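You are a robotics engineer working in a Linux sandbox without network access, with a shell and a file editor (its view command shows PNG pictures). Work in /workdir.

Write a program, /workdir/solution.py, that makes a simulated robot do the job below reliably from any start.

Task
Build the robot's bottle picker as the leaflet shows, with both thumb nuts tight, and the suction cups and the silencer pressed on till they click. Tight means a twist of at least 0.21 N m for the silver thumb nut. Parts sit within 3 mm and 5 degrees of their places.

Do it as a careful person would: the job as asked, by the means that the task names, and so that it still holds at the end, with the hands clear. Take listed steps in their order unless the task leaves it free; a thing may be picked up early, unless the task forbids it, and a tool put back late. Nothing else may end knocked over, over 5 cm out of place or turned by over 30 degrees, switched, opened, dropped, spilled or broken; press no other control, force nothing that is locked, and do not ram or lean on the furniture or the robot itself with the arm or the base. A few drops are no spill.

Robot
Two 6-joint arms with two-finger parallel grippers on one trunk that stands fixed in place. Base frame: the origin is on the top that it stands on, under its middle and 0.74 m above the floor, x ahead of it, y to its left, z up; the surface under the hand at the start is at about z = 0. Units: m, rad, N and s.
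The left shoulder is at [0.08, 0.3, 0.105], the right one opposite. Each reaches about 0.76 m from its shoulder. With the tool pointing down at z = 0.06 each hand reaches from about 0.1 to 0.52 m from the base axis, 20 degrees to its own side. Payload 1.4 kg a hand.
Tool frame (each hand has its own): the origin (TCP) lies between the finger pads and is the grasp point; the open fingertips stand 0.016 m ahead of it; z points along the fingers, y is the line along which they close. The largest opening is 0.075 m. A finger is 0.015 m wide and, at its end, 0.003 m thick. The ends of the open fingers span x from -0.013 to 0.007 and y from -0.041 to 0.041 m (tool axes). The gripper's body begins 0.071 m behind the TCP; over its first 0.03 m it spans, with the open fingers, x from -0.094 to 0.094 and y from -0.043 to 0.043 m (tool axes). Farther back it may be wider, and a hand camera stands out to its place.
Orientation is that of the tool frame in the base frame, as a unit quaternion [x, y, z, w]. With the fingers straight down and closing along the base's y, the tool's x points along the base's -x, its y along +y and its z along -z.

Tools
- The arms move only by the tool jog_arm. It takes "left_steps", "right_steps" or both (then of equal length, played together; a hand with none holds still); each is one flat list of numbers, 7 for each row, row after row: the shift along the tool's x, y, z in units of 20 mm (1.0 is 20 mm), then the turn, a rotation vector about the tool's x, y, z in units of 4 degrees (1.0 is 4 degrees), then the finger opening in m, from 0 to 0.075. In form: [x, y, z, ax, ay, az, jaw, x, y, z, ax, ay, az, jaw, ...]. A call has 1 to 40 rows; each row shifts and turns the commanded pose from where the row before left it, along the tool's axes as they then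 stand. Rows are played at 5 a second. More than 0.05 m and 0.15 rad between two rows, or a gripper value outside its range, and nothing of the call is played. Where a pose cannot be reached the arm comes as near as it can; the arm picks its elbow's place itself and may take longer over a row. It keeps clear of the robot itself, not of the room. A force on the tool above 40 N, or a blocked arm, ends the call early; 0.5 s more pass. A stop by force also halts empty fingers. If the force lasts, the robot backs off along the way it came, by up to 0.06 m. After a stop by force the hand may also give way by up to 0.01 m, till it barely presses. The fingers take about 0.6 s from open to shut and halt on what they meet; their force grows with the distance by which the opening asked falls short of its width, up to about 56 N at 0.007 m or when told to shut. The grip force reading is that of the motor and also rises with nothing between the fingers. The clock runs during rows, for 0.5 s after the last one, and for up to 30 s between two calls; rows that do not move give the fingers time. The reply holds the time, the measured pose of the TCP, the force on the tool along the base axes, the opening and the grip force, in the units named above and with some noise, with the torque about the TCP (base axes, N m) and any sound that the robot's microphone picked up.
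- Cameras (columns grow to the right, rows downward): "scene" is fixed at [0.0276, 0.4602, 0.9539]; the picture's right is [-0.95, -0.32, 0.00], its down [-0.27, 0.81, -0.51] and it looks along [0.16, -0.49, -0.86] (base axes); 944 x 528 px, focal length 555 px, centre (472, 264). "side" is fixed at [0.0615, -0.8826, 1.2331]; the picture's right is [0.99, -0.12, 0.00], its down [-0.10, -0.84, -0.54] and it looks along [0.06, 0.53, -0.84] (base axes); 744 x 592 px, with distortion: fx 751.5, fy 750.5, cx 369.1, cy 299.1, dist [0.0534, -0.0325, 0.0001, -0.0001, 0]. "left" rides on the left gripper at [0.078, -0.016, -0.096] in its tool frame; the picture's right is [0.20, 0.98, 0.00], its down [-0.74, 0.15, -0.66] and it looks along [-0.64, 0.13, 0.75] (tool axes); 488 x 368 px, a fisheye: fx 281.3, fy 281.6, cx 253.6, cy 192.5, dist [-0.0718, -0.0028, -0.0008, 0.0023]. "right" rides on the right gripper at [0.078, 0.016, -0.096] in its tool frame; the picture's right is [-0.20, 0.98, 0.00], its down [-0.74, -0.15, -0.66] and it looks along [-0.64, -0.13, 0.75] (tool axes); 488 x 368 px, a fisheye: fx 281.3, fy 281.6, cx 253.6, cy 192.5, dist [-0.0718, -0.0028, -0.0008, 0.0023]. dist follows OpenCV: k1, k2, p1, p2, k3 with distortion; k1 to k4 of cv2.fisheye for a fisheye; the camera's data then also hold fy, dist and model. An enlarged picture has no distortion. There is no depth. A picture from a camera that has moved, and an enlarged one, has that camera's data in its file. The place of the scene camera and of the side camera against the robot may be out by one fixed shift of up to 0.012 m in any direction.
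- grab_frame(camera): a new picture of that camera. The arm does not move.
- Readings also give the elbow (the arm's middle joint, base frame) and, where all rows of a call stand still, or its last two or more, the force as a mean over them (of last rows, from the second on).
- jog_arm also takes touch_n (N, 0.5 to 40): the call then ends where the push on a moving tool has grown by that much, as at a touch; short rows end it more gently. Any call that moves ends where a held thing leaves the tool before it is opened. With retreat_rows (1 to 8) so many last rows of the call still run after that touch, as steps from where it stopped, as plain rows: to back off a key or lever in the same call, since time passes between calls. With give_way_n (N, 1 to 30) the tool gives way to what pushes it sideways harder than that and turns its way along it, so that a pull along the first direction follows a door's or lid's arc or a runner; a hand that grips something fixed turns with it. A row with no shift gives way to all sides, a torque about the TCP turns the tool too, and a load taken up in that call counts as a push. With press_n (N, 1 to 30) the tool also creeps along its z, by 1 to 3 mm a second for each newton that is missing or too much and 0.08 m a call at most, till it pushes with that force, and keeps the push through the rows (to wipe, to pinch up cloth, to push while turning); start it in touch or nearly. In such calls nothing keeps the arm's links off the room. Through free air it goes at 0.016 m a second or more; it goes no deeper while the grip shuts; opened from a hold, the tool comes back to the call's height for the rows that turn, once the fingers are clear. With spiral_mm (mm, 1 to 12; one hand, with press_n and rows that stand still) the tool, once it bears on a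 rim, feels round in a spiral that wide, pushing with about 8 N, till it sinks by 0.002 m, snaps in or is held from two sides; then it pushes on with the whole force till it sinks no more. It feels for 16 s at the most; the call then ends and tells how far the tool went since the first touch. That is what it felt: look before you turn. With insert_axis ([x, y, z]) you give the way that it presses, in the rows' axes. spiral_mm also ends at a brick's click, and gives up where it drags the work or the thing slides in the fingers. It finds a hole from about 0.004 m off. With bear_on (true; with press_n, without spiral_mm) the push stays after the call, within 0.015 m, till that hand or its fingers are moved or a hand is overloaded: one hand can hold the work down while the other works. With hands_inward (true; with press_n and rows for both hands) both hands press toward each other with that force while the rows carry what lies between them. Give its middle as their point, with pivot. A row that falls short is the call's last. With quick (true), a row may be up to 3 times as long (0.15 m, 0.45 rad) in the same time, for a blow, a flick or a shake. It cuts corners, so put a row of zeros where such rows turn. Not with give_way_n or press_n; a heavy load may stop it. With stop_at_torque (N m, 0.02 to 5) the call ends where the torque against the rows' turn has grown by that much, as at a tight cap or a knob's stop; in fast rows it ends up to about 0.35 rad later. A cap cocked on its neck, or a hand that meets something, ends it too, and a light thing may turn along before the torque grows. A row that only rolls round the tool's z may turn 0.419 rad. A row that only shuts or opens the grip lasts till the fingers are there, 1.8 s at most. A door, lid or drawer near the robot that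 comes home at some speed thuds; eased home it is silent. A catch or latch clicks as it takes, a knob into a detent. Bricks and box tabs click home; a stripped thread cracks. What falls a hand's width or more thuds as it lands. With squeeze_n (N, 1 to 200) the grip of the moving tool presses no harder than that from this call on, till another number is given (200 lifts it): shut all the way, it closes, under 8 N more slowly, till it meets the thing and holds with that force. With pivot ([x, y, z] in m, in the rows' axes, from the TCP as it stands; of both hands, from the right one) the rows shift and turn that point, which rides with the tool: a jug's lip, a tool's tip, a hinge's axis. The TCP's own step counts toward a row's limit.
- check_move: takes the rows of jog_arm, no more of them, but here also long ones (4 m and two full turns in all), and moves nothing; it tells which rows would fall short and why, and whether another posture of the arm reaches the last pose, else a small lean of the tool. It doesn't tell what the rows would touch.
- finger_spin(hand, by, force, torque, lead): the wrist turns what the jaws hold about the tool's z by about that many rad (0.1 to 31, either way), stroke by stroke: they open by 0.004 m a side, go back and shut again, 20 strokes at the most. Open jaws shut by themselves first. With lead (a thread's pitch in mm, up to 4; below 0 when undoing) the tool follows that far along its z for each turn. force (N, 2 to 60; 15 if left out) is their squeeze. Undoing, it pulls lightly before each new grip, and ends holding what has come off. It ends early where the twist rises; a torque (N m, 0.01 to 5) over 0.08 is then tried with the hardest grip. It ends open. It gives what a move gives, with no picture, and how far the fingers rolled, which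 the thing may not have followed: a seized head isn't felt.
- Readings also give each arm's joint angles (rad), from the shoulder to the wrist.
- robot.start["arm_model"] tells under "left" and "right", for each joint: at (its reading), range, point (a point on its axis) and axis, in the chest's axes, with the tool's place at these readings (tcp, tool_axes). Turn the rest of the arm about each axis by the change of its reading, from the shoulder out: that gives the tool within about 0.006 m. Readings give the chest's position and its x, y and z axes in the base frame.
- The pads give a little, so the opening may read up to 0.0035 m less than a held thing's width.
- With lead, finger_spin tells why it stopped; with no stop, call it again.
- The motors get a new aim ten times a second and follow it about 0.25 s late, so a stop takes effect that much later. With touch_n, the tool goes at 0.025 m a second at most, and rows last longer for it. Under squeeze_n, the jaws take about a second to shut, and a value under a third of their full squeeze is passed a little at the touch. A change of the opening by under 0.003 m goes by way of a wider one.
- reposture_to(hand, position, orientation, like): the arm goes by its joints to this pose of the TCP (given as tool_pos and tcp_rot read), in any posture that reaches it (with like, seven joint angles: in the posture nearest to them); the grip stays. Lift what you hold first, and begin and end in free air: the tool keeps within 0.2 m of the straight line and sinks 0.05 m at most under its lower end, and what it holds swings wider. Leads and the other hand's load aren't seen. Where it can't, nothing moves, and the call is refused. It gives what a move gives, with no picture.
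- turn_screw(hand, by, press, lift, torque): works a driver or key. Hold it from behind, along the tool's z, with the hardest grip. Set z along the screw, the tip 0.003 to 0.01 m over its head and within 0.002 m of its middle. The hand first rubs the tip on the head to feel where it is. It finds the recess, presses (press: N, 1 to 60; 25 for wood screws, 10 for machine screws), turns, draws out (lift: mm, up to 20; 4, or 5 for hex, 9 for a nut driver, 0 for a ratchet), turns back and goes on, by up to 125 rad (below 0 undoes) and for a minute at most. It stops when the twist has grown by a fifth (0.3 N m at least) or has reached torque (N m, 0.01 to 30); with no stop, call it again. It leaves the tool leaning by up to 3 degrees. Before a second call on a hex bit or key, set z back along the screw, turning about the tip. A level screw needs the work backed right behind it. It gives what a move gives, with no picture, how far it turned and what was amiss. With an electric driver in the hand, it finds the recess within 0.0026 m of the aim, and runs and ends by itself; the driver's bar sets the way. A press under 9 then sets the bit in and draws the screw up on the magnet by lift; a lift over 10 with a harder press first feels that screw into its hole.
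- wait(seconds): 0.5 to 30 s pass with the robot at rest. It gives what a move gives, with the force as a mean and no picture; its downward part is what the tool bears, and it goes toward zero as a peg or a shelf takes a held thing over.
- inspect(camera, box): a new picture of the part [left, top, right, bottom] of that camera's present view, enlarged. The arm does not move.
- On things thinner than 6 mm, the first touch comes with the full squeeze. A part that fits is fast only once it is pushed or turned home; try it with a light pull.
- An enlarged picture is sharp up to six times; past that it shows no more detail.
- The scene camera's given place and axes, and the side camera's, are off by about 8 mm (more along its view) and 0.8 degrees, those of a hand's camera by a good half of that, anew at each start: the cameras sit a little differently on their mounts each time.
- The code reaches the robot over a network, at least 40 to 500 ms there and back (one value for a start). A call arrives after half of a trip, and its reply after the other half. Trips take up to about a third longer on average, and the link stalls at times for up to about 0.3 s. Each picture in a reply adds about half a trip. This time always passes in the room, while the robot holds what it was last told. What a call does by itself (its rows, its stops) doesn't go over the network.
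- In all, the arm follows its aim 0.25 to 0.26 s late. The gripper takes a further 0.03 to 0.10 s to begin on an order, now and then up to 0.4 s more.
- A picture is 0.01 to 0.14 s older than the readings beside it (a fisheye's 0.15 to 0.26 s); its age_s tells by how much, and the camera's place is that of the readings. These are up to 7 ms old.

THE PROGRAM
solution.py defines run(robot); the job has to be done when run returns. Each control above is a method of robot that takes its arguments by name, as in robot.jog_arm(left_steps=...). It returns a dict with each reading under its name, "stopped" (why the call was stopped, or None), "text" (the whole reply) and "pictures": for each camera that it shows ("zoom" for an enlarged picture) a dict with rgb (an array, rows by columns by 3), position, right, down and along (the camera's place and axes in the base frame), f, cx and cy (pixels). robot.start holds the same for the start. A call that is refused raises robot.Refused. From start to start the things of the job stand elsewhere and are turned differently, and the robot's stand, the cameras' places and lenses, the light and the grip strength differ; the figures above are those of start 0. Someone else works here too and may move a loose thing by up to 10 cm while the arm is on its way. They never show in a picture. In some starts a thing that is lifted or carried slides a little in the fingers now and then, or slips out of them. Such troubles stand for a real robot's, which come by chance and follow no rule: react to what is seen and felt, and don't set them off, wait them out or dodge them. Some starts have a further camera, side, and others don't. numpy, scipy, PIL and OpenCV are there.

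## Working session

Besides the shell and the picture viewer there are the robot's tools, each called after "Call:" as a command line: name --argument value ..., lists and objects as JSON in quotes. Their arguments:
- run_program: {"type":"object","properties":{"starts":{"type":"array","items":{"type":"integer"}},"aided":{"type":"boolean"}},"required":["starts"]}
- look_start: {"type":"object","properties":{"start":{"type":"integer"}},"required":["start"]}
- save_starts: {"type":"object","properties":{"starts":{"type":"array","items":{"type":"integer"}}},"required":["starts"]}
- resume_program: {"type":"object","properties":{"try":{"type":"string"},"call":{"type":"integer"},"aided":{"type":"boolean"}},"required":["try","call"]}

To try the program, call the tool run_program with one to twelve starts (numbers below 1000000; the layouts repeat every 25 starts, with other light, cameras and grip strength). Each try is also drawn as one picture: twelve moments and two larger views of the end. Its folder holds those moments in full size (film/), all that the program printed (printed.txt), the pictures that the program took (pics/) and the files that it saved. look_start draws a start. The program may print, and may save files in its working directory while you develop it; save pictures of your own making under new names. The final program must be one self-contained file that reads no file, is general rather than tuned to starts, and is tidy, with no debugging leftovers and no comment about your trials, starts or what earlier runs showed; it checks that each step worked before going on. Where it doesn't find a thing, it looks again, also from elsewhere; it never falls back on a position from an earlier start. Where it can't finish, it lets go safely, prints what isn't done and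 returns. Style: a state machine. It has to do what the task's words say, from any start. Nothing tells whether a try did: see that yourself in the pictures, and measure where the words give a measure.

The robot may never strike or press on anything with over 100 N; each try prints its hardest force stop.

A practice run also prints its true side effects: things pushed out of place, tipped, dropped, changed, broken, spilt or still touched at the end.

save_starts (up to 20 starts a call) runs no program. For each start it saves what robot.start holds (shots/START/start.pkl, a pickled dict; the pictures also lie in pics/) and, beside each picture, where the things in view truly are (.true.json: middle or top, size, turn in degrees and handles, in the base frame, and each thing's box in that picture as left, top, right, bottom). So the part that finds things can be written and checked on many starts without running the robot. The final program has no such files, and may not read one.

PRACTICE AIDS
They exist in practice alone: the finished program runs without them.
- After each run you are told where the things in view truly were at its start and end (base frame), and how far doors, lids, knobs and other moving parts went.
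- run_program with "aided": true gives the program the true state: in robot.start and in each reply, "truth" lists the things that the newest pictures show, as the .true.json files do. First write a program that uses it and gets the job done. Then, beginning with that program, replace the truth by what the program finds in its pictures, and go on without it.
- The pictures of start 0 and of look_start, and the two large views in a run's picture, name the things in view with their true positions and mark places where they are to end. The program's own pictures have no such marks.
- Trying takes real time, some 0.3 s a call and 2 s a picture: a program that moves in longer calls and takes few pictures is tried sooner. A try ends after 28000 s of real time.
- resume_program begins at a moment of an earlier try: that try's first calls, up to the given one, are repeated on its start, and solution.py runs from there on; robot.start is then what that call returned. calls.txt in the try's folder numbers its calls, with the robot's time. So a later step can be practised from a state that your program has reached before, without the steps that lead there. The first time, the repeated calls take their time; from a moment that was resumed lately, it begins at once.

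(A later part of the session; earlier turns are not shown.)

```bash
cd /workdir && cat src/d_hand.py
```

```text
# ---------------------------------------------------------------------------------------------- arms
# Joint angles are base yaw, shoulder, elbow, wrist pitch, wrist tilt and roll; all zero with the upper
# arm upright, the forearm level and the fingers down.

FINGERS_DOWN = np.diag([-1.0, 1.0, -1.0])
LINKS = np.array([(20, 0, 0), (0, 0, 264), (245, 0, 60), (0, 0, -74), (0, 0, 0), (-44, 0, -166.3)]) * MM
JOINTS = ((rot_z, 2), (rot_y, 1), (rot_y, 1), (rot_y, 1), (rot_x, 0), (rot_z, 2))
JOINT_LOW = np.array([-2.55, -1.52, -1.25, -3.09, -1.52, -2.05])
JOINT_HIGH = np.array([2.55, 2.05, 1.47, -0.035, 1.52, 2.05])
LINK_WEIGHTS = np.array([0, 8, 9, 7, 0, 8])
WIDE_OPEN, EMPTY = 0.075, 0.004


class Trouble(Exception):
    """A step did not work out."""


def tool_pose(position, yaw=0.0, lean=0.0):
    """Fingers down with the camera behind; a positive lean tips them forward, away from the camera."""
    return pose(rot_z(yaw) @ rot_y(-lean) @ FINGERS_DOWN, position)


def arm_chain(angles):
    """The tool pose, the joint positions (and the TCP) and the joint axes, from the shoulder's base."""
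    R, points, axes = np.eye(3), [np.zeros(3)], []
    for (rotation, axis), link, angle in zip(JOINTS, LINKS, angles):
        axes.append(R[:, axis])
        R = R @ rotation(angle)
        points.append(points[-1] + R @ link)
    return pose(R @ FINGERS_DOWN, points[-1]), np.array(points), np.array(axes)


def arm_angles(T):
    """Inverse of arm_chain. A pose that is too far away gives an elbow beyond its limit."""
    R = T[:3, :3] @ FINGERS_DOWN
    wrist = T[:3, 3] - R @ LINKS[5]
    yaw = np.arctan2(wrist[1], wrist[0])
    M = rot_z(-yaw) @ R
    pitch = np.arctan2(M[0, 2], M[2, 2])
    out = np.hypot(wrist[0], wrist[1]) - LINKS[0, 0] - LINKS[3, 2] * np.sin(pitch)
    high = wrist[2] - LINKS[3, 2] * np.cos(pitch)
    span, upper, fore = np.hypot(out, high), LINKS[1, 2], np.hypot(LINKS[2, 0], LINKS[2, 2])
    at_shoulder = np.arccos(min(1, (upper ** 2 + span ** 2 - fore ** 2) / (2 * upper * span)))
    at_elbow = np.arccos(min(1, max(-1, (upper ** 2 + fore ** 2 - span ** 2) / (2 * upper * fore))))
    shoulder = np.arctan2(out, high) - at_shoulder
    elbow = np.pi - at_elbow - np.arctan2(LINKS[2, 0], LINKS[2, 2])
    return np.array([yaw, shoulder, elbow, pitch - shoulder - elbow,
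                     np.arctan2(-M[1, 2], np.hypot(M[1, 0], M[1, 1])), np.arctan2(M[1, 0], M[1, 1])])


def gravity_torques(angles):
    _, points, axes = arm_chain(angles)
    moments = np.cumsum((LINK_WEIGHTS[:, None] * (points[:-1] + points[1:]) / 2)[::-1], 0)[::-1]
    levers = moments - np.cumsum(LINK_WEIGHTS[::-1])[::-1, None] * points[:-1]
    return levers[:, 0] * axes[:, 1] - levers[:, 1] * axes[:, 0]


class ArmModel:
    """Maps an arm's readings to where its hand truly is, learnt from what its camera sees.

    Parameters: joint offsets (6), twist of the base (6), twist of the camera mount (6), joint sag (6).
    """
    SIGMA = np.r_[0.02, 0.02, 0.03, 0.07, 0.05, 0.05, 0.012, 0.012, 0.02, 0.02, 0.02, 0.01,
                  [0.007] * 3, [0.006] * 3, 1e-6, 0.001, 0.002, 0.005, 0.005, 1e-6]
    SAG = np.array([0, 0.0008, 0.0025, 0.009, 0.004, 0])

    def __init__(self, base, mount):
        self.first_base, self.first_mount = base, mount
        self.sightings, self.mount_sightings = [], []
        self.spread = np.diag(self.SIGMA)
        self.use(np.zeros(len(self.SIGMA)))

    def use(self, x):
        self.x, self.offsets, self.sag = x, x[:6], self.SAG + x[18:]
        self.base, self.mount = self.first_base @ twist(x[6:12]), self.first_mount @ twist(x[12:18])

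    def true_angles(self, angles):
        return angles + self.offsets + self.sag * gravity_torques(angles)

    def tool(self, angles):
        return self.base @ arm_chain(self.true_angles(angles))[0]

    def angles(self, T):
        true = arm_angles(inverse(self.base) @ T)
        return true - self.offsets - self.sag * gravity_torques(true - self.offsets)

    def margin(self, T):
        """How far the tightest joint is from its limit at a pose."""
        true = arm_angles(inverse(self.base) @ T)
        read = true - self.offsets
        return min((read - JOINT_LOW).min(), (JOINT_HIGH - read).min(), true[2] - JOINT_LOW[2] - 0.2)

    @staticmethod
    def weights(information, turn, move):
        covariance = np.linalg.inv(information + np.eye(6)) + np.diag([turn ** 2] * 3 + [move ** 2] * 3)
        return np.linalg.cholesky(np.linalg.inv(covariance)).T

    def add_sighting(self, angles, camera, information):
        self.sightings.append((angles, gravity_torques(angles), inverse(camera),
                               self.weights(information, 0.002, 0.5 * MM)))

    def add_mount(self, mount, information):
        self.mount_sightings.append((inverse(mount), self.weights(information, 0.002, 0.3 * MM)))

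    def misfits(self):
        return [weights @ untwist(camera @ self.base @ arm_chain(angles + self.offsets + self.sag * load)[0]
                                  @ self.mount) for angles, load, camera, weights in self.sightings]

    def solve(self):
        def residuals(x):
            self.use(x)
            seen = [r / (1 + r @ r / 25) ** 0.35 for r in self.misfits()]
            mounts = [weights @ untwist(mount @ self.mount) for mount, weights in self.mount_sightings]
            return np.concatenate([x / self.SIGMA] + seen + mounts)

        solution = least_squares(residuals, self.x, x_scale=self.SIGMA, max_nfev=12, ftol=1e-3)
        self.spread = np.linalg.cholesky(np.linalg.inv(solution.jac.T @ solution.jac)).T
        self.use(solution.x)

    def doubt(self, angles):
        """The likely error of the camera's direction and of its place at these readings."""
        x, camera, errors = self.x, inverse(self.tool(angles) @ self.mount), []
        for change in self.spread:
            self.use(x + 0.01 * change)
            errors.append(untwist(camera @ self.tool(angles) @ self.mount) / 0.01)
        self.use(x)
        errors = norm(np.transpose(errors))
        return errors[:3].max(), errors[3:].max()


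class Hand:
    """One arm with its gripper and camera. All poses that it takes and gives are true ones."""

    def __init__(self, link, name, base):
        self.link, self.name = link, name
        self.side = 1 if name == "left" else -1
        joints = np.array(link.robot.start["arm_model"][name]["point"])
        self.root = shift(*(np.r_[joints[0, :2], joints[1, 2]] + link.reading["chest position"]).round(3))
        self.lens = View(link.robot.start["pictures"][name])
        self.model = ArmModel(base @ self.root, inverse(self.read_pose) @ self.lens.given)
        self.aim, self.jaw = self.read_pose, WIDE_OPEN
        self.home, self.home_angles = self.read_pose, self.angles
        self.other, self.held, self.hold = None, None, None
        self.trim = np.eye(4)

    def read(self, key):
        return np.array(self.link.reading[f"{self.name}_{key}"])

    @property
    def read_pose(self):
        return pose(Rotation.from_quat(self.read("tcp_rot")).as_matrix(), self.read("tool_pos"))

    @property
    def angles(self):
        return arm_angles(inverse(self.root) @ self.read_pose)

    @property
    def T(self):
        """The tool's pose: the arm model, trimmed by the last sight of the fixture from nearby."""
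        return self.trim @ self.model.tool(self.angles)

    @property
    def goal(self):
        return self.trim @ self.model.tool(arm_angles(inverse(self.root) @ self.aim))

    @property
    def opening(self):
        return float(self.read("width"))

    def aims(self, path, step):
        """The poses, as the robot reads them, that lead from the present aim along a path in small steps."""
        aims = [self.aim]
        for T in path:
            start, goal = aims[-1], self.root @ arm_chain(self.model.angles(inverse(self.trim) @ T))[0]
            whole = untwist(inverse(start) @ goal)
            count = int(max(norm(whole[:3]) / 0.145, norm(whole[3:]) / step)) + 1
            aims += [blend(start, goal, (k + 1) / count) for k in range(count)]
        return aims

    def move(self, *path, jaw=None, step=0.03, rest=0, watch=True, **options):
        """Plays a path, then `rest` still rows. Returns why it was stopped, or None."""
        self.jaw = self.jaw if jaw is None else float(np.clip(jaw, 0, WIDE_OPEN))
        aims, stopped = self.aims(path, step), None
        aims += aims[-1:] * rest
        while len(aims) > 1 and not stopped:
            played, aims = aims[:41], aims[40:]
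            changes = [untwist(inverse(a) @ b) for a, b in zip(played, played[1:])]
            steps = [float(v) for x in changes for v in (*(x[3:] / 0.02), *(x[:3] / (4 * DEG)), self.jaw)]
            stopped = self.link.call("jog_arm", **{self.name + "_steps": steps}, **options)["stopped"]
            self.aim = played[-1]
            if stopped:
                reached = inverse(self.read_pose)
                self.aim = min((blend(a, b, t) for a, b in zip(played, played[1:]) for t in np.linspace(0, 1, 13)),
                               key=lambda T: norm(untwist(reached @ T) * (0.1, 0.1, 0.1, 1, 1, 1)))
        lag = untwist(inverse(self.aim) @ self.read_pose)
        if "left the tool" in (stopped or ""):
            self.aim = self.read_pose
        elif "press_n" in options:
            self.aim = pose(self.aim[:3, :3], self.read("tool_pos"))
        elif norm(lag[:3]) > 3 * DEG or norm(lag[3:]) > 12 * MM:
            self.aim = self.read_pose
        if watch and self.held and ("left the tool" in (stopped or "") or self.opening < EMPTY):
            raise Trouble(f"the {self.held.shape.name} slipped out of the {self.name} hand")
        return stopped

    def miss(self, T):
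        """How far the tool, or the part in it, is from where a pose puts it; height counts less."""
        points = apply(self.hold, self.held.shape.points) if self.held else np.zeros((1, 3))
        return norm((apply(self.T, points) - apply(T, points)) * (1, 1, 0.5)).max()

    def settle(self, T, tolerance, tries=4):
        """Closes in on a pose in free air, against the friction of the joints."""
        for _ in range(tries):
            if self.miss(T) > tolerance:
                self.aim = self.read_pose
                self.move(T, step=0.008, rest=2)
                dbg("settle", (self.T - T)[:3, 3] / MM, self.miss(T) / MM)

    def feel(self, T, direction=-UP, beyond=0.0, touch=6):
        """Goes to a pose, or a little beyond it, till it touches. Returns by how much it stayed short."""
        short = np.inf
        for _ in range(5):
            stopped = self.move(shift(*direction * beyond) @ T, step=0.004, rest=1, touch_n=touch)
            before, short = short, (T - self.T)[:3, 3] @ direction
            dbg("feel", (self.T - T)[:3, 3] / MM, self.read("force"))
            if not stopped or short < 2.5 * MM or short > before - 1.5 * MM:
                break
        return short

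    def resync(self, share=0.3):
        """In free air the hand rests near its aim: draws the reckoned aim towards the reading."""
        self.aim = blend(self.aim, self.read_pose, share)

    def look(self, point=None, span=None):
        """A picture of the hand camera: the whole view, or `span` metres round a point enlarged."""
        self.lens.T = self.T @ self.model.mount
        view = self.link.picture(self.name, self.lens, point, span)
        view.T = self.lens.T
        return view

    def solids(self):
        """The gripper, as it hides things from its own camera."""
        T = self.T
        return [solid.at(T) for solid in gripper_solids(self.opening)]

    def limbs(self, T):
        """Upper arm, forearm, wrist and wrist motor at a tool pose: both ends and the radius of each."""
        _, points, axes = arm_chain(arm_angles(inverse(self.model.base) @ T))
        shoulder, elbow, wrist, knuckle = apply(self.model.base, points[1:5])
        across = self.model.base[:3, :3] @ axes[4]
        return [(shoulder, elbow, 0.05), (elbow, wrist, 0.05), (wrist, knuckle, 0.045),
                (knuckle - 0.04 * across, knuckle + 0.09 * across, 0.038)]

    def body(self, T=None):
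        """The whole arm, as it stands in the way of the other one."""
        T = self.T if T is None else T
        solids = [solid.at(T) for solid in gripper_solids(self.opening) + BODY_SOLIDS]
        if self.held:
            solids += [solid.at(T @ self.hold) for solid in self.held.shape.solids]
        return solids + [rod(*limb) for limb in self.limbs(T)]

    def skin(self, T, tool_points):
        """Points on the tool and on the wrist at a tool pose."""
        return np.vstack([apply(T, tool_points)] + [rims(*limb) for limb in self.limbs(T)[2:]])


class Link:
    """The connection to the robot: keeps the newest readings and what was heard."""

    def __init__(self, robot):
        self.robot, self.reading, self.heard = robot, robot.start, ""

    def call(self, name, **arguments):
        try:
            reply = getattr(self.robot, name)(**arguments)
        except self.robot.Refused as refusal:
            raise Trouble(f"{name} was refused: {refusal}") from refusal
        if "left_tool_pos" in reply:
            self.reading = reply
        self.heard += "".join(line for line in reply["text"].splitlines() if line.startswith("heard"))
        return reply

    def picture(self, camera, lens=None, point=None, span=None):
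        if point is None:
            return View(self.call("grab_frame", camera=camera)["pictures"][camera])
        half = np.minimum(lens.scale(point) * span / 2, lens.size / 2 - 1)
        middle = np.clip(lens.pixels(point), half, lens.size - half)
        corners = [int(round(v)) for v in (*(middle - half), *(middle + half))]
        return View(self.call("inspect", camera=camera, box=corners)["pictures"]["zoom"])
```

```bash
cd /workdir && cat src/e_world.py
```

```text
# ----------------------------------------------------------------------------------- the table's state

class Part:
    """A loose, held or fitted part and where it is believed to be."""

    def __init__(self, shape, T):
        self.shape, self.state, self.failures = shape, "loose", 0
        self.put(T)

    def put(self, T):
        self.T, self.solids = T, [solid.at(T) for solid in self.shape.solids]
        self.middle = apply(T, UP * self.shape.height / 2)
        self.upright = T[2, 2] > UPRIGHT
        self.floor = self.middle[2] - self.shape.resting(T) if self.shape in SMALL_PARTS else 0.0


class Site:
    """Where a part belongs, in mm. It first meets its mate `entry` above that."""

    def __init__(self, shape, x, y, z, entry):
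        self.shape, self.T, self.entry, self.done = shape, shift(x * MM, y * MM, z * MM), entry * MM, False
        self.name, self.failures = f"{shape.name} at y = {y} mm", 0


class World:
    """Everything that stands on the table, and the leaflet's steps."""

    def __init__(self):
        self.leaflet = Part(LEAFLET, LEAFLET_REST)
        self.parts, self.fixed = [Part(KEEPER, KEEPER_REST), self.leaflet], FIXTURE_SOLIDS
        self.sites = ([Site(STEM, 0, y, 32, 13) for y in HOLES] + [Site(KEEPER, 0, 0, 49, 37.3)]
                      + [Site(NUT, 0, y, 57, 8.5) for y in STUDS] + [Site(SILENCER, PORT, 0, 34.3, 10.7)]
                      + [Site(CUP, 0, y, 77.3, 9) for y in HOLES])

    def add_robot(self, base, shoulders):
        """Enters the mast, which stands on the robot's base frame, and the feet of the arms."""
        mast = [rod((0, 0, 0), (0, 0, 0.09), 0.054), rod((0, 0, 0.05), (-0.16, 0, 0.55), 0.035)]
        foot = [box((-38, 38), (-102, 102), (0, 5)), rod((0, 0, 0), (0, 0, 0.09), 0.048)]
        self.fixed = (FIXTURE_SOLIDS + [solid.at(base) for solid in mast]
                      + [solid.at(levelled(shoulder)) for shoulder in shoulders for solid in foot])

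    def open_sites(self):
        """The sites of the leaflet's present step that are still empty."""
        sites = [site for site in self.sites if not site.done]
        return [site for site in sites if site.shape is sites[0].shape]

    def loose(self, shapes):
        return [part for part in self.parts if part.shape in shapes and part.state == "loose"]

    def missing(self):
        return [shape for shape, count in SMALL_PARTS.items() if sum(p.shape is shape for p in self.parts) < count]

    def enter(self, shape, T):
        """Notes a part that was seen; it takes the place of whatever was believed to be there."""
        part = Part(shape, T)
        for old in self.loose(SMALL_PARTS):
            if norm((old.middle - part.middle)[:2]) < 0.021:
                part.failures = old.failures
                self.parts.remove(old)
        self.parts.append(part)
        return part

    @staticmethod
    def supposing(part, place, question):
        """The answer to a question if a part stood at another place."""
        T = part.T
        part.put(place)
        answer = question()
        part.put(T)
        return answer

    def solids(self, but=None):
        return self.fixed + [solid for part in self.parts if part is not but and part.state != "held"
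                             for solid in part.solids]

    def landmarks(self, eye, screens=()):
        """Visible edges of what stands in a known place."""
        edges = fixture_edges(eye)
        tables = [edges[~hidden(edges[:, :3], eye, [*screens, *self.solids()])]]
        for part in self.parts:
            if part.state == "fitted" or part.T is KEEPER_REST:
                tables.append(place_edges(part.T, seen_edges(part.shape, part.T, eye, [*screens, *self.solids(part)])))
        return np.vstack(tables)


def clearance(points, solids):
    """The distance, up to 0.03, from points to the nearest solid."""
    apart = np.maximum([solid.low for solid in solids] - points.max(0), points.min(0) - [solid.high for solid in solids])
    gap, bounds = 0.03, apart.max(1)
    for k in np.argsort(bounds):
        if bounds[k] < max(gap, 0):
            gap = min(gap, solids[k].distance(points).min())
    return gap


# ------------------------------------------------------------------------------------ moving and looking

def ease(hand, T, margin=0.04):
    """T, leaning away from the shoulder as little as it takes to be within reach."""
    out = T[:2, 3] - hand.model.base[:2, 3]
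    axis = unit(np.array([out[1], -out[0], 0]))
    for lean in np.arange(0, 70, 2) * DEG:
        leaning = turned(T, rot_exp(axis * lean))
        if hand.model.margin(leaning) > margin:
            return leaning
    return None


def sweep(hand, A, B, height):
    """Poses from A up to a height, round the shoulder and down to B; None if out of reach."""
    centre = hand.model.base[:3, 3] * (1, 1, 0)

    def polar(T):
        x, y, z = T[:3, 3] - centre
        tilt = swing(UP, rot_z(-np.arctan2(y, x)) @ -T[:3, 2])
        level = tilt.T @ rot_z(-np.arctan2(y, x)) @ T[:3, :3] @ FINGERS_DOWN
        return np.array([np.arctan2(y, x), np.hypot(x, y), z, *rot_log(tilt)[:2], np.arctan2(level[1, 0], level[0, 0])])

    def cartesian(p):
        return pose(rot_z(p[0]) @ rot_exp([p[3], p[4], 0]) @ rot_z(p[5]) @ FINGERS_DOWN,
                    centre + rot_z(p[0]) @ (p[1], 0, p[2]))

    corners = np.array([polar(A), polar(A), polar(B), polar(B)])
    corners[1:3, 2] = np.maximum(corners[1:3, 2], height)
    margin = min(0.04, hand.model.margin(A), hand.model.margin(B)) - 0.005
    legs = []
    for a, b in zip(corners, corners[1:]):
        d = b - a
        length = max(norm(d[:3] * (max(a[1], b[1]), 1, 1.5)) / 0.04, norm([d[3], d[4], d[0] + d[5]]) / 0.13)
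        count = int(np.ceil(length - 1e-6))
        legs.append([ease(hand, cartesian(a + d * t), margin) for t in np.linspace(0, 1, count + 1)])
    return None if any(T is None for leg in legs for T in leg) else legs


def travel(world, hand, T, jaw=None, rest=2):
    """Moves a hand, with what it holds, over everything on the table to a pose."""
    hand.trim, T = np.eye(4), ease(hand, T, 0.03)
    solids, points = world.solids() + hand.other.body(), gripper_points(hand.opening)
    if hand.held:
        points = np.vstack([points, apply(hand.hold, hand.held.shape.points)])
    wide = points if jaw is None else np.vstack([points, gripper_points(jaw)[:2 * len(FINGER_POINTS)]])

    def room(leg, tool_points, floor=0.0):
        skins = [hand.skin(P, tool_points) for P in leg + [blend(a, b, 0.5) for a, b in zip(leg, leg[1:])]]
        return min(min(clearance(skin, solids), skin[:, 2].min() - floor) for skin in skins)

    start, ways = hand.goal, []
    for height in np.arange(0.09, 0.32, 0.015):
        legs = T is not None and sweep(hand, start, T, height)
        if legs:
            spare = min(room(legs[0], points) - min(room([start], points) - 3 * MM, 6 * MM),
                        room(legs[1], wide, STEM.height) - 0.018,
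                        room(legs[2], wide) - min(room([T], wide) - 3 * MM, 6 * MM))
            ways.append((spare, legs))
            if spare >= 0:
                break
    spare, legs = max(ways, key=lambda way: way[0], default=(-1, None))
    if spare < -5 * MM:
        raise Trouble(f"there is no free way for the {hand.name} hand")
    rise, onward = legs[0][1:], legs[1][len(legs[0]) == 1:] + legs[2][len(legs[2]) == 1:]
    if room([start], wide, STEM.height) < min(room([start], points), 0.01) and jaw is not None:
        stopped = hand.move(*rise) or hand.move(*onward, jaw=jaw, step=0.048, rest=rest)
    else:
        stopped = hand.move(*rise, *onward, jaw=jaw, step=0.048, rest=rest)
    if stopped or norm((hand.T - T)[:3, 3]) > 0.02:
        raise Trouble(f"the {hand.name} hand did not get through: {stopped}")
    hand.resync()


def park(world, hand):
    base = hand.model.base[:3, 3] * (1, 1, 0)
    yaw = hand.side * 1.45
    T = tool_pose(base + rot_z(yaw) @ (0.26, 0, 0.15), yaw)
    if norm((hand.T - T)[:3, 3]) > 0.04:
        travel(world, hand, T, rest=0)


def sight(world, hand, point=None, span=None):
    """Takes a picture and, where it shows enough of the fixture, fixes the hand's place by that."""
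    hand.trim, model = np.eye(4), hand.model
    view, screens = hand.look(point, span), hand.solids()
    if hand.held:
        screens += [solid.at(hand.T @ hand.hold) for solid in hand.held.shape.solids]
    guess, (turn, move) = view.T, model.doubt(hand.angles)
    fit = locate_camera(view, lambda eye: world.landmarks(eye, screens), turn + 0.003, move + MM)
    dbg("sight", hand.name, fit.count, fit.support, untwist(inverse(guess) @ view.T) / MM)
    if fit.count > 45 and fit.support > 0.6:
        model.add_sighting(hand.angles, view.T, fit.information)
        model.solve()
        hand.trim = view.T @ inverse(hand.T @ model.mount)
    else:
        view.T = guess
    keep("view", T=view.T, edges=world.landmarks(view.eye, screens))
    return view


def calibrate(world, hand):
    """Teaches the arm model: first the camera against the fingers, then the arm against the fixture."""
    model = hand.model
    for jaw in (0.06, 0.02):
        hand.move(jaw=jaw, rest=4)
        view, outline = hand.look(apply(hand.T, (0, 0, -0.01)), 0.1), finger_edges(hand.opening)
        view.T = model.first_mount
        fit = locate_camera(view, lambda eye: outline, 0.007, 0.006)
        dbg("mount", fit.count, fit.support, untwist(inverse(model.first_mount) @ view.T) / MM)
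        if fit.support > 0.6:
            model.add_mount(view.T, fit.information)
    model.solve()
    marks, posts = world.landmarks(UP)[:, :3], []
    for x, y, z, roll in itertools.product((-0.17, -0.1, -0.03), np.arange(-0.3, 0.41, 0.05), (0.12, 0.15), (-1, 0, 1)):
        T = tool_pose((x, y, z), np.arctan2(y - model.base[1, 3], x - model.base[0, 3]) + 1.1 * roll)
        if model.margin(T) > 0.03 and clearance(hand.skin(T, gripper_points(0.02)), world.solids()) > 0.025:
            hand.lens.T = T @ model.mount
            pixels = hand.lens.pixels(marks)
            posts.append(((hand.lens.inside(pixels, 25) & (pixels[:, 1] < hand.lens.centre[1])).sum(), T))
    posts = [T for count, T in sorted(posts, key=lambda post: -post[0]) if count > 0.4 * max(p[0] for p in posts)]
    angles, chosen = np.array([model.angles(T) for T in posts]) * (2, 1, 1, 1, 1, 0.5), [0]
    for _ in range(5):
        chosen.append(norm(angles[:, None] - angles[chosen]).min(1).argmax())
    for k in [0] + sorted(chosen[1:], key=lambda k: angles[k, 5]):
        travel(world, hand, posts[k])
        sight(world, hand)
    dbg("model", model.x / MM)
    if len(model.sightings) < 3:
        raise Trouble(f"the {hand.name} camera does not find the fixture")


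def lookouts(world, hand, places, offset):
    """Poses from which a hand can look over the table, each with the places that it sees from there."""
    solids = world.solids() + hand.other.body()
    for bearing, out, roll in itertools.product(np.arange(-80 + offset, 131, 20) * DEG * hand.side,
                                                (0.2, 0.3, 0.38), (-1.4, 0, 1.4)):
        position = hand.model.base[:3, 3] * (1, 1, 0) + rot_z(bearing) @ (out, 0, 0.16)
        T = ease(hand, tool_pose(position, bearing + roll))
        if T is not None and clearance(hand.skin(T, gripper_points(WIDE_OPEN)), solids) > 0.025:
            lens = hand.lens
            lens.T = T @ hand.model.mount
            seen = lens.inside(lens.pixels(places), 25) & (norm(places - lens.eye) < SIGHT_RANGE - 0.03)
            seen[seen] = ~hidden(places[seen], lens.eye, solids + [FIST.at(T)])
            yield hand, T, seen


def observe(world, hand, least, dismissed):
    """Enlarges whatever stands out from the table in a hand's view, and enters the parts among it."""
    view, screens, tried = sight(world, hand), hand.solids() + hand.other.body(), []
    while world.missing():
        solids = world.solids() + screens
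        points = [p for p in spot(view, solids, least) if all(norm(p - q) > 0.025 for q in tried)
                  and sum(norm(p - q) < 0.02 for q in dismissed) < 2]
        if not points:
            break
        tried.append(points[0])
        found = identify(hand.look(points[0], 0.12), points[0], solids)
        if found:
            world.enter(*found)
        else:
            dismissed.append(points[0])


def measure_hold(hand, view):
    """Finds from the hand's own picture how the part sits in its fingers. Tells whether it was seen there."""
    shape, tool, screens = hand.held.shape, hand.T, hand.solids()

    def fitted(hold, turn, searches):
        T = tool @ hold
        for search in searches:
            T = locate_part(view, shape, T, (*turn, 0.003, 0.001, 0.003), screens, search, tool[:3, :3])[0]
        return match(view, shape, T, screens), T

    loose = (0.02, 0.1, 0.02)
    score, T = fitted(hand.hold, (0.004, 0.004, 0.02), [0.004])
    results = [(score + 0.03, T), fitted(hand.hold, loose, [0.004, 0])]
    if max(score for score, _ in results) < shape.least_match + 0.08:
        results += [fitted(shift(*slid * -tool[2, :3]) @ pose(rot_y(tilt * DEG)) @ hand.hold, loose, [0.008, 0])
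                    for slid in (0, 0.007, 0.014) for tilt in (-20, -12, -5, 0, 5, 12, 20)]
    score, T = max(results, key=lambda result: result[0])
    dbg("hold", shape.name, np.array([r[0] for r in results[:2]]), score, untwist(inverse(tool) @ T @ inverse(hand.hold)) / MM)
    keep("part", T=view.T, P=T, shape=shape.name, score=score, kind="hold")
    if score > 0.7 * shape.least_match:
        hand.hold = inverse(tool) @ T
    return score > 0.7 * shape.least_match
```

```bash
cd /workdir && cat src/f_plan.py
```

```text
# ------------------------------------------------------------------------------------------ planning
# Costs are in rough units of risk: one is about that of setting a part down and taking it up again.

Grasp = namedtuple("Grasp", "cost hand part T grip")
Route = namedtuple("Route", "cost state T aim")
ALL_ROUND = np.arange(0, 360, 15) * DEG
OPEN_TO_TAKE, OPEN_TO_LEAVE = 0.016, 0.01
STAND_OFF = 0.06


def cheapest(options):
    return min((option for option in options if option), key=lambda option: option[0], default=None)


def rate(hand, T, opening, solids, rise, roll=0.0):
    """The cost of working at a tool pose, together with that pose; None if it is out of reach or too tight."""
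    margin = min(hand.model.margin(T), hand.model.margin(shift(z=rise) @ T))
    if margin < 0.04:
        return None
    skin = hand.skin(T, gripper_points(opening))
    gap = min(clearance(skin, solids), skin[2 * len(FINGER_POINTS):, 2].min() - 4 * MM)
    if gap < 0:
        return None
    turned_by = abs(hand.model.angles(T)[5] - roll)
    return 2 * np.exp(-gap / 0.007) + 0.5 * np.exp(-margin / 0.12) + 0.06 * turned_by, T


def grasps(world, hand, part):
    """The good ways for a hand to take a part, the straightest first."""
    shape, solids = part.shape, world.solids(part)
    grip = shape.grip if part.upright or shape is KEEPER else shape.low_grip
    axis, contact = part.T[:3, 1 if shape is KEEPER else 2], apply(part.T, UP * grip.z)
    along = np.arctan2(axis[1], axis[0])
    tips = gripper_points(grip.width + OPEN_TO_TAKE)[:2 * len(FINGER_POINTS)]
    for lean in np.array([0, 15, -15, 25, -25, 35]) * DEG:
        for yaws in [ALL_ROUND] if abs(axis[2]) > UPRIGHT else [[along], [along + np.pi]]:
            options = []
            for yaw, shallower in itertools.product(yaws, (0, 0.004)):
                T = tool_pose(contact, yaw, lean) @ shift(z=-min(grip.ahead + shallower, 0.012))
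                T[2, 3] += max(0, part.floor - apply(T, tips)[:, 2].min())
                rated = rate(hand, T, grip.width + OPEN_TO_TAKE, solids, 0.025)
                options.append(rated and Grasp(rated[0] + 2.5 * abs(lean) + 300 * shallower, hand, part, T, grip))
            if any(options):
                yield cheapest(options)


def placing(world, hand, part, hold, place, rise):
    """The cost and the tool pose with which a hand best puts a part, held so, at a place."""
    solids, opening = world.solids(part), part.shape.grip.width + OPEN_TO_LEAVE
    return cheapest(rate(hand, place @ pose(rot_z(yaw)) @ inverse(hold), opening, solids, rise,
                         1.2 if part.shape is NUT else 0.0)
                    for yaw in ((0, np.pi) if part.shape is KEEPER else ALL_ROUND))


def slant(hold):
    """The angle between the fingers and the axis of the part in them."""
    return angle_between(hold[:3, 2], -UP)


def route_to_site(world, hand, part, hold):
    if slant(hold) > (6 if part.shape is NUT else 40) * DEG:
        return None
    placings = [(placing(world, hand, part, hold, site.T, site.entry + 0.005), site) for site in world.open_sites()]
    return cheapest(Route(rated[0] + 0.5 * site.failures - hand.side * site.T[1, 3], "fit", rated[1], site)
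                    for rated, site in placings if rated)


def free_spots(world, part, hands):
    """Roomy places on the table in easy reach of all the hands, the best first."""
    spots = table_grid(*(TABLE * 0.8).T, 0.02)
    stretch = np.max([abs(norm((spots - hand.model.base[:3, 3])[:, :2]) - 0.3) for hand in hands], 0)
    spots, stretch = spots[stretch < 0.17], stretch[stretch < 0.17]
    room = np.min([solid.distance(spots + z * UP) for solid in world.solids(part) for z in (0.002, 0.02)], 0)
    cost = 2 * np.exp(-(room - part.shape.radius) / 0.02) + (stretch / 0.2) ** 2
    return [shift(*spots[k]) for k in np.argsort(cost)[:25] if room[k] > part.shape.radius + 0.008]


def route_to_table(world, hand, part, hold):
    """Where to stand a part so that one of the hands can take it on to a site."""
    if slant(hold) > 45 * DEG or part.shape is KEEPER:
        return None
    for taker in (hand, hand.other):
        if any(norm((site.T - taker.model.base)[:2, 3]) < norm((site.T - taker.other.model.base)[:2, 3]) + 0.03
               for site in world.open_sites()):
            for place in free_spots(world, part, (hand, taker)):
                rated = placing(world, hand, part, hold, place, 0.015)
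                if rated and world.supposing(part, place, lambda: best_grasp(world, taker, part, route_to_site)):
                    return Route(rated[0] + 1, "set_down", rated[1], place)
    return None


def route_to_other_hand(world, giver, part, hold):
    """Where to hold a part up so that the other hand can take it by its top."""
    if part.shape is KEEPER:
        return None
    taker, shape, solids = giver.other, part.shape, world.solids(part)
    fingers = gripper_points(shape.grip.width + OPEN_TO_TAKE)
    top = UP * (shape.grip.z + shape.grip.ahead + 0.15 * shape.height)
    takes = [tool_pose(top, yaw + np.arctan2(hold[1, 1], hold[1, 0])) for yaw in ALL_ROUND]
    takes = [(clearance(apply(hold @ take, fingers), gripper_solids(shape.low_grip.width) + BODY_SOLIDS), take)
             for take in takes]
    between, options = (giver.model.base[:3, 3] + taker.model.base[:3, 3]) / 2 * (1, 1, 0), []
    for y, z, yaw, lean in itertools.product((-0.07, 0, 0.07), (0.17, 0.24), ALL_ROUND[::2], np.arange(-45, 91, 15) * DEG):
        A = tool_pose(between + (0.19, y, z), yaw, lean)
        margin = min(giver.model.margin(A), giver.model.margin(A @ shift(z=-STAND_OFF)))
        for gap, take in takes:
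            if margin > 0.1 and gap > 1.5 * MM:
                B = A @ hold @ take
                least = min(margin, taker.model.margin(B), taker.model.margin(B @ shift(z=-STAND_OFF)))
                if least > 0.1:
                    cost = 2 + 2 * np.exp(-gap / 0.007) + np.exp(-least / 0.2) + 0.3 * max(A[2, 2], B[2, 2])
                    options.append(Route(cost, "hand_over", A, take))
    for route in sorted(options, key=lambda route: route.cost):
        A, B = route.T, route.T @ hold @ route.aim
        skins = [hand.skin(T @ shift(z=-back), fingers) for hand, T in ((giver, A), (taker, B)) for back in (0, STAND_OFF)]
        if (all(clearance(skin, solids) > 0.025 and skin[:, 2].min() > STEM.height + 0.02 for skin in skins)
                and clearance(taker.skin(B, BODY_POINTS), giver.body(A)) > 0.012):
            return route
    return None


ROUTES = (route_to_site, route_to_table, route_to_other_hand)


def best_grasp(world, hand, part, route_to):
    """The best of a hand's grasps of a part after which that kind of route is open; its cost includes the route's."""
    for grasp in sorted(grasps(world, hand, part), key=lambda grasp: grasp.cost):
        route = route_to(world, hand, part, inverse(grasp.T) @ part.T)
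        if route:
            return grasp._replace(cost=grasp.cost + route.cost)
    return None


def next_grasp(world, hands, parts, busy):
    """Which of the parts to take next, and how. The hand that is busy already is favoured."""
    fewest = min(part.failures for part in parts)
    for group in ([p for p in parts if p.failures == fewest], [p for p in parts if p.failures > fewest]):
        for route_to in ROUTES:
            options = [grasp for part in group for hand in hands if (grasp := best_grasp(world, hand, part, route_to))]
            if options:
                return min(options, key=lambda g: g.cost - 0.4 * (g.hand is busy) - g.hand.side * g.part.middle[1])
    return None
```

```bash
cd /workdir && cat src/g_job.py
```

```text
# ----------------------------------------------------------------------------------- the state machine

CLICK_FORCE = 22
TIGHT = 0.45
THREAD_LEAD = 1.25 * MM / (2 * np.pi)
MOST_TROUBLES = 30


class Job:
    """Each state is a method that returns the name of the next state, or raises Trouble."""

    def __init__(self, robot):
        self.link, self.world = Link(robot), World()
        self.hands, self.hand, self.overview = [], None, None
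        self.grasp = self.route = self.site = None
        self.lost_at, self.searches, self.troubles = np.zeros(3), 0, 0

    def run(self, state="find_fixture"):
        while state:
            dbg("STATE", state, self.hand and self.hand.name, self.link.reading["t"])
            snapshot(self, state)
            try:
                state = getattr(self, state)()
            except Trouble as trouble:
                print(f"{state}: {trouble}")
                dbg("TROUBLE", trouble)
                self.troubles += 1
                state = "recover" if self.troubles < MOST_TROUBLES else "finish"

    # Getting to know the cell

    def find_fixture(self):
        world, pictures = self.world, self.link.robot.start["pictures"]
        cameras = [camera for camera in ("scene", "side") if camera in pictures]
        for attempt, camera in enumerate(cameras * 3):
            view = View(pictures[camera]) if attempt < len(cameras) else self.link.picture(camera)
            fit = find_cell(view, world.landmarks)
            if fit.count > 200 and fit.support > 0.45:
                leaflet, fit = find_large(view, LEAFLET, LEAFLET_REST, 0.25)
                if fit.count > 70:
                    break
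        else:
            print("The manifold bar or its leaflet is not to be seen.")
            return "finish"
        world.leaflet.put(leaflet)
        base = levelled(view.T @ inverse(view.given))
        self.overview = camera, view.T
        self.hands = left, right = [Hand(self.link, name, base) for name in ("left", "right")]
        left.other, right.other = right, left
        world.add_robot(base, [hand.model.base for hand in self.hands])
        return "calibrate"

    def calibrate(self):
        for hand in self.hands:
            if len(hand.model.sightings) < 5:
                self.use(hand)
                calibrate(self.world, hand)
        bases = [hand.model.tool(hand.home_angles) @ inverse(hand.home) for hand in self.hands]
        base = levelled(blend(*bases, 0.5))
        base[:2, 3] += np.mean([((b - base) @ hand.home)[:2, 3] for b, hand in zip(bases, self.hands)], 0)
        dbg("base", untwist(base) / MM)
        self.world.add_robot(base, [hand.model.base for hand in self.hands])
        return "search"

    def search(self):
        """Looks over the table, first where a part was last known, till all parts are found."""
        world, dismissed = self.world, []
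        places = table_grid(*(TABLE * 0.93).T, 0.02, 0.008)
        interest = np.exp(-norm(places - self.lost_at * (1, 1, 0)) / 0.15) + 0.02
        posts = [post for hand in self.hands for post in lookouts(world, hand, places, 7 * (self.searches % 3))]
        for _ in range(24):
            if world.missing():
                k = np.argmax([interest[seen].sum() * (2 if hand is self.hand else 1) for hand, _, seen in posts])
                hand, T, seen = posts.pop(k)
                travel(world, self.use(hand), T, jaw=0.012)
                observe(world, hand, 0.5 if self.searches else 0.8, dismissed)
                interest[seen] *= 0.1
        dbg("parts", [(p.shape.name[-4:], (p.middle / MM).astype(int).tolist()) for p in world.loose(SMALL_PARTS)])
        self.searches = self.searches + 1 if world.missing() else 0
        return "choose"

    # Deciding

    def choose(self):
        world, sites = self.world, self.world.open_sites()
        for hand in self.hands:
            if hand.held:
                self.route = next(filter(None, (route_to(world, hand, hand.held, hand.hold) for route_to in ROUTES)), None)
                self.use(hand)
                return self.route.state if self.route else "lay_down"
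        if not sites:
            return "finish"
        parts = world.loose([sites[0].shape])
        if world.missing() and not (parts and self.searches):
            return "search" if self.searches < 3 else "finish"
        self.grasp = next_grasp(world, self.hands, parts, self.hand)
        if not self.grasp:
            self.forget(*parts)
            raise Trouble(f"no hand can take the {sites[0].shape.name} as it lies")
        dbg("grasp", self.grasp.hand.name, self.grasp.cost, self.grasp.part.middle / MM, self.grasp.hand.model.angles(self.grasp.T))
        return "fetch"

    # Handling parts

    def fetch(self):
        world, (_, hand, part, T, grip) = self.world, self.grasp
        top = max(solid.high[2] for solid in part.solids)
        travel(world, self.use(hand), shift(z=top + 0.03 - T[2, 3]) @ T, jaw=grip.width + 0.03)
        seen = self.look_at(part)
        if not seen:
            self.forget(part)
            raise Trouble(f"the {part.shape.name} is not where it was")
        axis = 1 if part.shape is KEEPER else 2
        turn = swing(part.T[:3, axis] * (1, 1, 0), seen.T[:3, axis] * (1, 1, 0)) if abs(part.T[2, axis]) < UPRIGHT else np.eye(3)
        before, after = (apply(p.T, UP * grip.z) for p in (part, seen))
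        T = shift(*(after - before)) @ turned(T, turn, before)
        seen.failures += 0.25
        if (seen.shape is not part.shape or norm(after - before) > 0.012 or hand.model.margin(T) < 0.02
                or angle_between(part.T[:3, axis], seen.T[:3, axis]) > 15 * DEG):
            self.troubles += seen.failures > 1
            return "choose" if self.troubles < MOST_TROUBLES else "finish"
        hand.move(ease(hand, shift(z=top + 0.024 - T[2, 3]) @ T, 0.0), jaw=grip.width + OPEN_TO_TAKE, rest=2)
        hand.resync(1)
        short = hand.feel(T)
        if short > 4 * MM:
            seen.failures += 1
            raise Trouble(f"the fingers met something on their way down to the {part.shape.name}")
        hand.settle(T, 1.2 * MM, 1)
        self.close_on(hand, seen, seen.T, grip)
        return "choose"

    def set_down(self):
        """Stands the held part on the table, to be taken anew."""
        T = self.carry(self.route.T, self.route.aim, 0.018)
        if T is not None:
            if self.hand.feel(T, beyond=0.008, touch=4) > 5 * MM:
                raise Trouble("something is in the way on the table")
            self.let_go(levelled(self.hand.T @ self.hand.hold))
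        return "choose"

    def lay_down(self):
        """Puts the held part on a free spot of the table, however it sits in the fingers."""
        world, hand, part = self.world, self.hand, self.hand.held
        if part.shape is KEEPER:
            rated = placing(world, hand, part, hand.hold, KEEPER_REST, 0.02)
        else:
            points = np.vstack([apply(hand.hold, part.shape.points), FINGER_POINTS])
            middle = apply(hand.hold, UP * part.shape.height / 2)
            offset = shift(-middle[0], 0, -points[:, 2].max())
            rated = cheapest(rate(hand, tool_pose(place[:3, 3], yaw) @ offset, hand.opening + OPEN_TO_LEAVE, world.solids(), 0.02)
                             for place in free_spots(world, part, [hand])[:5] for yaw in ALL_ROUND)
        if not rated:
            raise Trouble(f"there is no room to put the {part.shape.name} down")
        travel(world, hand, shift(z=0.03) @ rated[1])
        hand.feel(rated[1], beyond=0.008, touch=4)
        part.failures += 1
        self.let_go(hand.T @ hand.hold)
        return "choose"

    def hand_over(self):
        """One hand holds the part up, the other takes it by its top."""
        world, giver, taker, part = self.world, self.hand, self.hand.other, self.hand.held
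        shape, middle = part.shape, UP * part.shape.height / 2
        travel(world, giver, self.route.T)
        before = giver.hold
        measure_hold(giver, giver.look(apply(giver.T @ giver.hold, middle), 0.11))
        if norm(apply(before, shape.points) - apply(giver.hold, shape.points)).max() > 0.008:
            raise Trouble(f"the {shape.name} has shifted in the fingers")
        P = giver.T @ giver.hold
        T = P @ self.route.aim
        travel(world, taker, T @ shift(z=-STAND_OFF), jaw=shape.grip.width + 0.03)
        for search, back in ((0.025, 0.036), (0.005, 0.032)):
            view, screens = taker.look(apply(P, middle), 0.07 + 2 * search), taker.solids() + giver.solids()
            seen = locate_part(view, shape, P, (0.02, 0.02, 0.02, 0.008, 0.008, 0.008), screens, search)[0]
            offset = shift(*(apply(P, middle) - apply(seen, middle)))
            taker.trim, view.T = offset @ taker.trim, offset @ view.T
            dbg("offer", offset[:3, 3] / MM, match(view, shape, offset @ seen, taker.solids() + giver.solids()))
            keep("part", T=view.T, P=offset @ seen, shape=shape.name, score=0, kind="offer")
            if match(view, shape, offset @ seen, taker.solids() + giver.solids()) < 0.7 * shape.least_match:
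                raise Trouble(f"the {taker.name} camera does not find the {shape.name} in the other hand")
            taker.settle(T @ shift(z=-back), MM, 2)
        taker.move(jaw=shape.grip.width + OPEN_TO_TAKE, rest=2)
        try:
            if taker.feel(T, T[:3, 2]) > 4 * MM:
                raise Trouble("the hands met too early")
            taker.settle(T, MM, 2)
            self.close_on(taker, part, P, shape.grip)
            giver.held = None
            giver.move(jaw=giver.opening + OPEN_TO_TAKE, rest=3)
        finally:
            free = giver if taker.held else taker
            free.move(free.goal @ shift(z=-STAND_OFF), step=0.012)
        return "choose"

    # Building

    def fit(self):
        """Lowers the held part into its site, and presses it on where it has to click."""
        hand, site = self.hand, self.route.aim
        T = self.carry(self.route.T, site.T, site.entry + 0.013)
        if T is None:
            return "choose"
        self.site, self.link.heard = site, ""
        site.failures += 1
        hand.settle(shift(z=site.entry + 0.004) @ T, (0.9 if site.shape is KEEPER else 0.6) * MM)
        if site.shape is NUT:
            if hand.feel(shift(z=site.entry) @ T, beyond=0.006, touch=4) > 3 * MM:
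                raise Trouble("the thumb nut did not find its stud")
            return "screw"
        short = hand.feel(T, beyond=0.003)
        if short > 5 * MM and not self.clicked():
            hand.move(rest=10, press_n=8, spiral_mm=4)
            short = hand.feel(shift(*(hand.T - T)[:2, 3]) @ T, beyond=0.003)
        if site.shape in (CUP, SILENCER):
            self.press_on()
        elif short > 3.5 * MM:
            raise Trouble(f"the {site.name} does not go down")
        self.let_go(site.T)
        return "check"

    def screw(self):
        """Runs the nut down its stud stroke by stroke and tightens it."""
        hand, site, nut = self.hand, self.site, self.hand.held
        solids, wide = self.world.solids(nut), NUT.grip.width + 0.012
        lowest = site.T[2, 3] + NUT.grip.z + NUT.grip.ahead
        stud = apply(hand.T @ hand.hold, (0, 0, 0)) * (1, 1, 0)

        def swing_room(T, way):
            angle = 0.0
            while abs(angle) < 3.6 and rate(hand, shift(z=0.002) @ turned(T, rot_z(angle + 0.1 * way), stud), wide, solids, 0):
                angle += 0.1 * way
            return angle - 0.1 * way

        def turn(angle, sink=0.0, **options):
            start, count = hand.goal, int(abs(angle) / 0.13) + 1
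            return hand.move(*[shift(z=-sink * t) @ turned(start, rot_z(angle * t), stud)
                               for t in np.arange(1, count + 1) / count], **options)

        total, running, height = 0.0, [], lowest + site.entry - 1.5 * MM
        hand.move(shift(z=-MM) @ hand.goal)
        while total < 55:
            start, angle = hand.T, swing_room(hand.goal, -1)
            stopped = turn(angle, -angle * THREAD_LEAD, stop_at_torque=0.25)
            done = -angle + wrap(angle - rot_log(hand.T @ inverse(start))[2]) if not stopped else -rot_log(hand.T @ inverse(start))[2] % (2 * np.pi)
            done = 0.0 if done > 5 else done
            total, height = total + max(done, 0.5), max(lowest, height - done * THREAD_LEAD)
            dbg("stroke", angle, done, total, (hand.T[:3, 3] - stud) / MM, hand.read("force"), hand.read("ft_torque"))
            hand.held, nut.state = None, "loose"
            nut.put(shift(z=height - lowest) @ site.T)
            if not stopped:
                running.append(hand.read("ft_torque")[2])
            elif swing_room(hand.goal, -1) < -0.3:
                idle = np.median(running or [0.0])
                for _ in range(12):
                    turn(-0.025, rest=2)
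                    dbg("tighten", hand.angles[5], hand.read("force"), hand.read("ft_torque"), idle)
                    if hand.read("ft_torque")[2] - idle > TIGHT:
                        turn(rot_log(hand.T @ inverse(hand.goal))[2], rest=1)
                        hand.held = nut
                        self.let_go(site.T)
                        return "check"
            hand.move(jaw=wide, rest=2)
            stud = site.T[:3, 3] * (1, 1, 0)
            turn(swing_room(hand.goal, 1))
            hand.settle(pose(swing(hand.T[:3, 2], -UP) @ hand.T[:3, :3], stud + height * UP), 1.5 * MM, 1)
            hand.move(jaw=0, rest=2)
            if abs(hand.opening - NUT.grip.width) > 5 * MM:
                break
        hand.move(jaw=wide, rest=2)
        raise Trouble(f"the {site.name} does not draw tight")

    def check(self):
        """Looks whether the part that was just left sits in its site."""
        world, hand, site = self.world, self.hand, self.site
        part = next(part for part in world.parts if part.T is site.T)
        for turn in (0.0, 0.7, -1.4):
            T = ease(hand, turned(hand.goal, rot_z(turn)))
            if turn and T is not None:
                travel(world, hand, T)
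            view = sight(world, hand) if site.shape is KEEPER else sight(world, hand, part.middle, 0.12)
            solids = hand.solids() + world.solids(part)
            seen = locate_part(view, site.shape, site.T, (0.02, 0.02, 0.002, 0.001, 0.001, 0.004), solids, 0.004)[0]
            score, off = match(view, site.shape, seen, solids), untwist(inverse(site.T) @ seen)
            dbg("check", site.name, score, off / MM)
            keep("part", T=view.T, P=seen, shape=site.shape.name, score=score, kind="check")
            if score > 0.8 * site.shape.least_match and norm(off[3:]) < 3 * MM and norm(off[:2]) < 5 * DEG:
                site.done, part.state, self.site = True, "fitted", None
                return "choose"
        raise Trouble(f"the {site.name} is not seen in its place")

    def recover(self):
        """Gets the hands clear and finds out what they still hold."""
        for hand in self.hands:
            hand.resync(1)
            if hand.held:
                hand.move(rest=3, watch=False)
                if hand.opening < EMPTY:
                    part, hand.held = hand.held, None
                    part.state = "loose"
                    part.put(hand.T @ hand.hold)
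                    hand.move(jaw=0.012, rest=1)
                    self.forget(part)
        return "choose" if all(len(hand.model.sightings) >= 3 for hand in self.hands) else "calibrate"

    def finish(self):
        """Puts down whatever is still held, takes the hands clear and reports."""
        for hand in sorted(self.hands, key=lambda hand: hand is not self.hand):
            try:
                self.hand = hand
                if hand.held:
                    self.lay_down()
                park(self.world, hand)
            except Trouble as trouble:
                print(f"finish: {trouble}")
        undone = [site.name for site in self.world.sites if not site.done]
        print("Not done: " + "; ".join(undone) if undone else "The bottle picker is built.")

    # Steps that several states share

    def use(self, hand):
        """Makes a hand the busy one, and takes the other out of its way."""
        park(self.world, hand.other)
        self.hand = hand
        return hand

    def forget(self, *parts):
        """Gives up what was believed about parts, so that they are looked for."""
        for part in parts:
            if part.shape is KEEPER:
                for hand in self.hands:
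                    park(self.world, hand)
                view = self.link.picture(self.overview[0])
                view.T = self.overview[1]
                part.put(max((find_large(view, KEEPER, shift(z=z) @ levelled(part.T), 0.15) for z in (0, 0.012, 0.05)),
                             key=lambda result: result[1].count)[0])
            else:
                self.world.parts.remove(part)
                self.lost_at, self.searches = part.middle, 0

    def look_at(self, part):
        """What the busy hand sees where a loose part is believed to be, as a part of the world; or None."""
        world, hand = self.world, self.hand
        solids = hand.solids() + world.solids(part)
        if part.shape is KEEPER:
            view = sight(world, hand)
            T = locate_part(view, KEEPER, part.T, (0.01, 0.01, 0.02, 0.01, 0.01, 0.003), solids, 0.012)[0]
            dbg("keeper", match(view, KEEPER, T, solids), untwist(inverse(part.T) @ T) / MM)
            found = match(view, KEEPER, T, solids) > KEEPER.least_match and (KEEPER, T)
        else:
            view = hand.look(part.middle, 0.11)
            found = identify(view, part.middle, solids, part.floor, 0.02)
        if found:
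            world.parts.remove(part)
            seen = world.enter(*found)
            seen.failures = part.failures
            return seen
        return None

    def close_on(self, hand, part, P, grip):
        """Shuts a hand on a part at pose P; the pads draw it to their middle."""
        hand.move(jaw=0, rest=3)
        dbg("shut", hand.opening / MM, hand.read("force"))
        if not -5 * MM < hand.opening - grip.width < 3 * MM:
            part.failures += 1
            hand.move(jaw=grip.width + OPEN_TO_TAKE, rest=3)
            raise Trouble(f"the {hand.name} hand did not get the {part.shape.name}")
        hold = inverse(hand.T) @ P
        contact = apply(hold, UP * grip.z)
        hand.hold = shift(y=-contact[1]) @ turned(hold, swing(hold[:3, 2], hold[:3, 2] * (1, 0, 1)), contact)
        hand.held, part.state = part, "held"

    def carry(self, planned, place, height):
        """Brings the held part over a place and looks at both.

        Returns the tool pose that puts it there, or None if it has shifted so far that the plan is void.
        """
        world, hand, shape = self.world, self.hand, self.hand.held.shape
        travel(world, hand, shift(z=height) @ planned)
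        middle = apply(hand.T @ hand.hold, UP * shape.height * 0.3)
        if not measure_hold(hand, sight(world, hand) if shape is KEEPER else sight(world, hand, middle, 0.12)):
            self.lay_down()
            raise Trouble(f"the {shape.name} was not seen in the fingers")
        P = hand.T @ hand.hold
        rotation = rot_z(0 if P[0, 0] > 0 else np.pi) if shape is KEEPER else levelled(P)[:3, :3]
        T = pose(rotation, place[:3, 3]) @ inverse(hand.hold)
        change = untwist(inverse(planned) @ T)
        return T if norm(change[:3]) < 5 * DEG and norm(change[3:]) < 6 * MM else None

    def clicked(self):
        return any(sound in self.link.heard for sound in ("snap", "click"))

    def press_on(self):
        """Presses the held part down, a little harder at a time, till it has clicked and sits firm."""
        hand = self.hand
        start, idle = hand.goal, hand.read("force")[2]
        for _ in range(14):
            hand.move(shift(z=-0.002) @ hand.goal, rest=2)
            push = hand.read("force")[2] - idle
            dbg("press", hand.T[2, 3] / MM, push)
            if push > (7 if self.clicked() else CLICK_FORCE):
                break
        hand.move(shift(z=(hand.T - start)[2, 3]) @ start, rest=1)
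        if not self.clicked() and hand.feel(shift(z=0.012) @ hand.T, UP, touch=8) < 6 * MM:
            raise Trouble(f"the {self.site.name} did not click")

    def let_go(self, P):
        """Leaves the held part at pose P and lifts the fingers clear of it."""
        hand, part = self.hand, self.hand.held
        hand.held, part.state = None, "loose"
        part.put(P)
        hand.move(jaw=hand.opening + 2 * MM + OPEN_TO_LEAVE, rest=3)
        rise = max(solid.high[2] for solid in part.solids) + 0.028 - hand.T[2, 3]
        path = [ease(hand, shift(z=z) @ hand.goal, 0.0) for z in np.linspace(0, rise, 5)[1:]]
        hand.move(*[T for T in path if T is not None], step=0.015, rest=2)


def run(robot):
    Job(robot).run()
```

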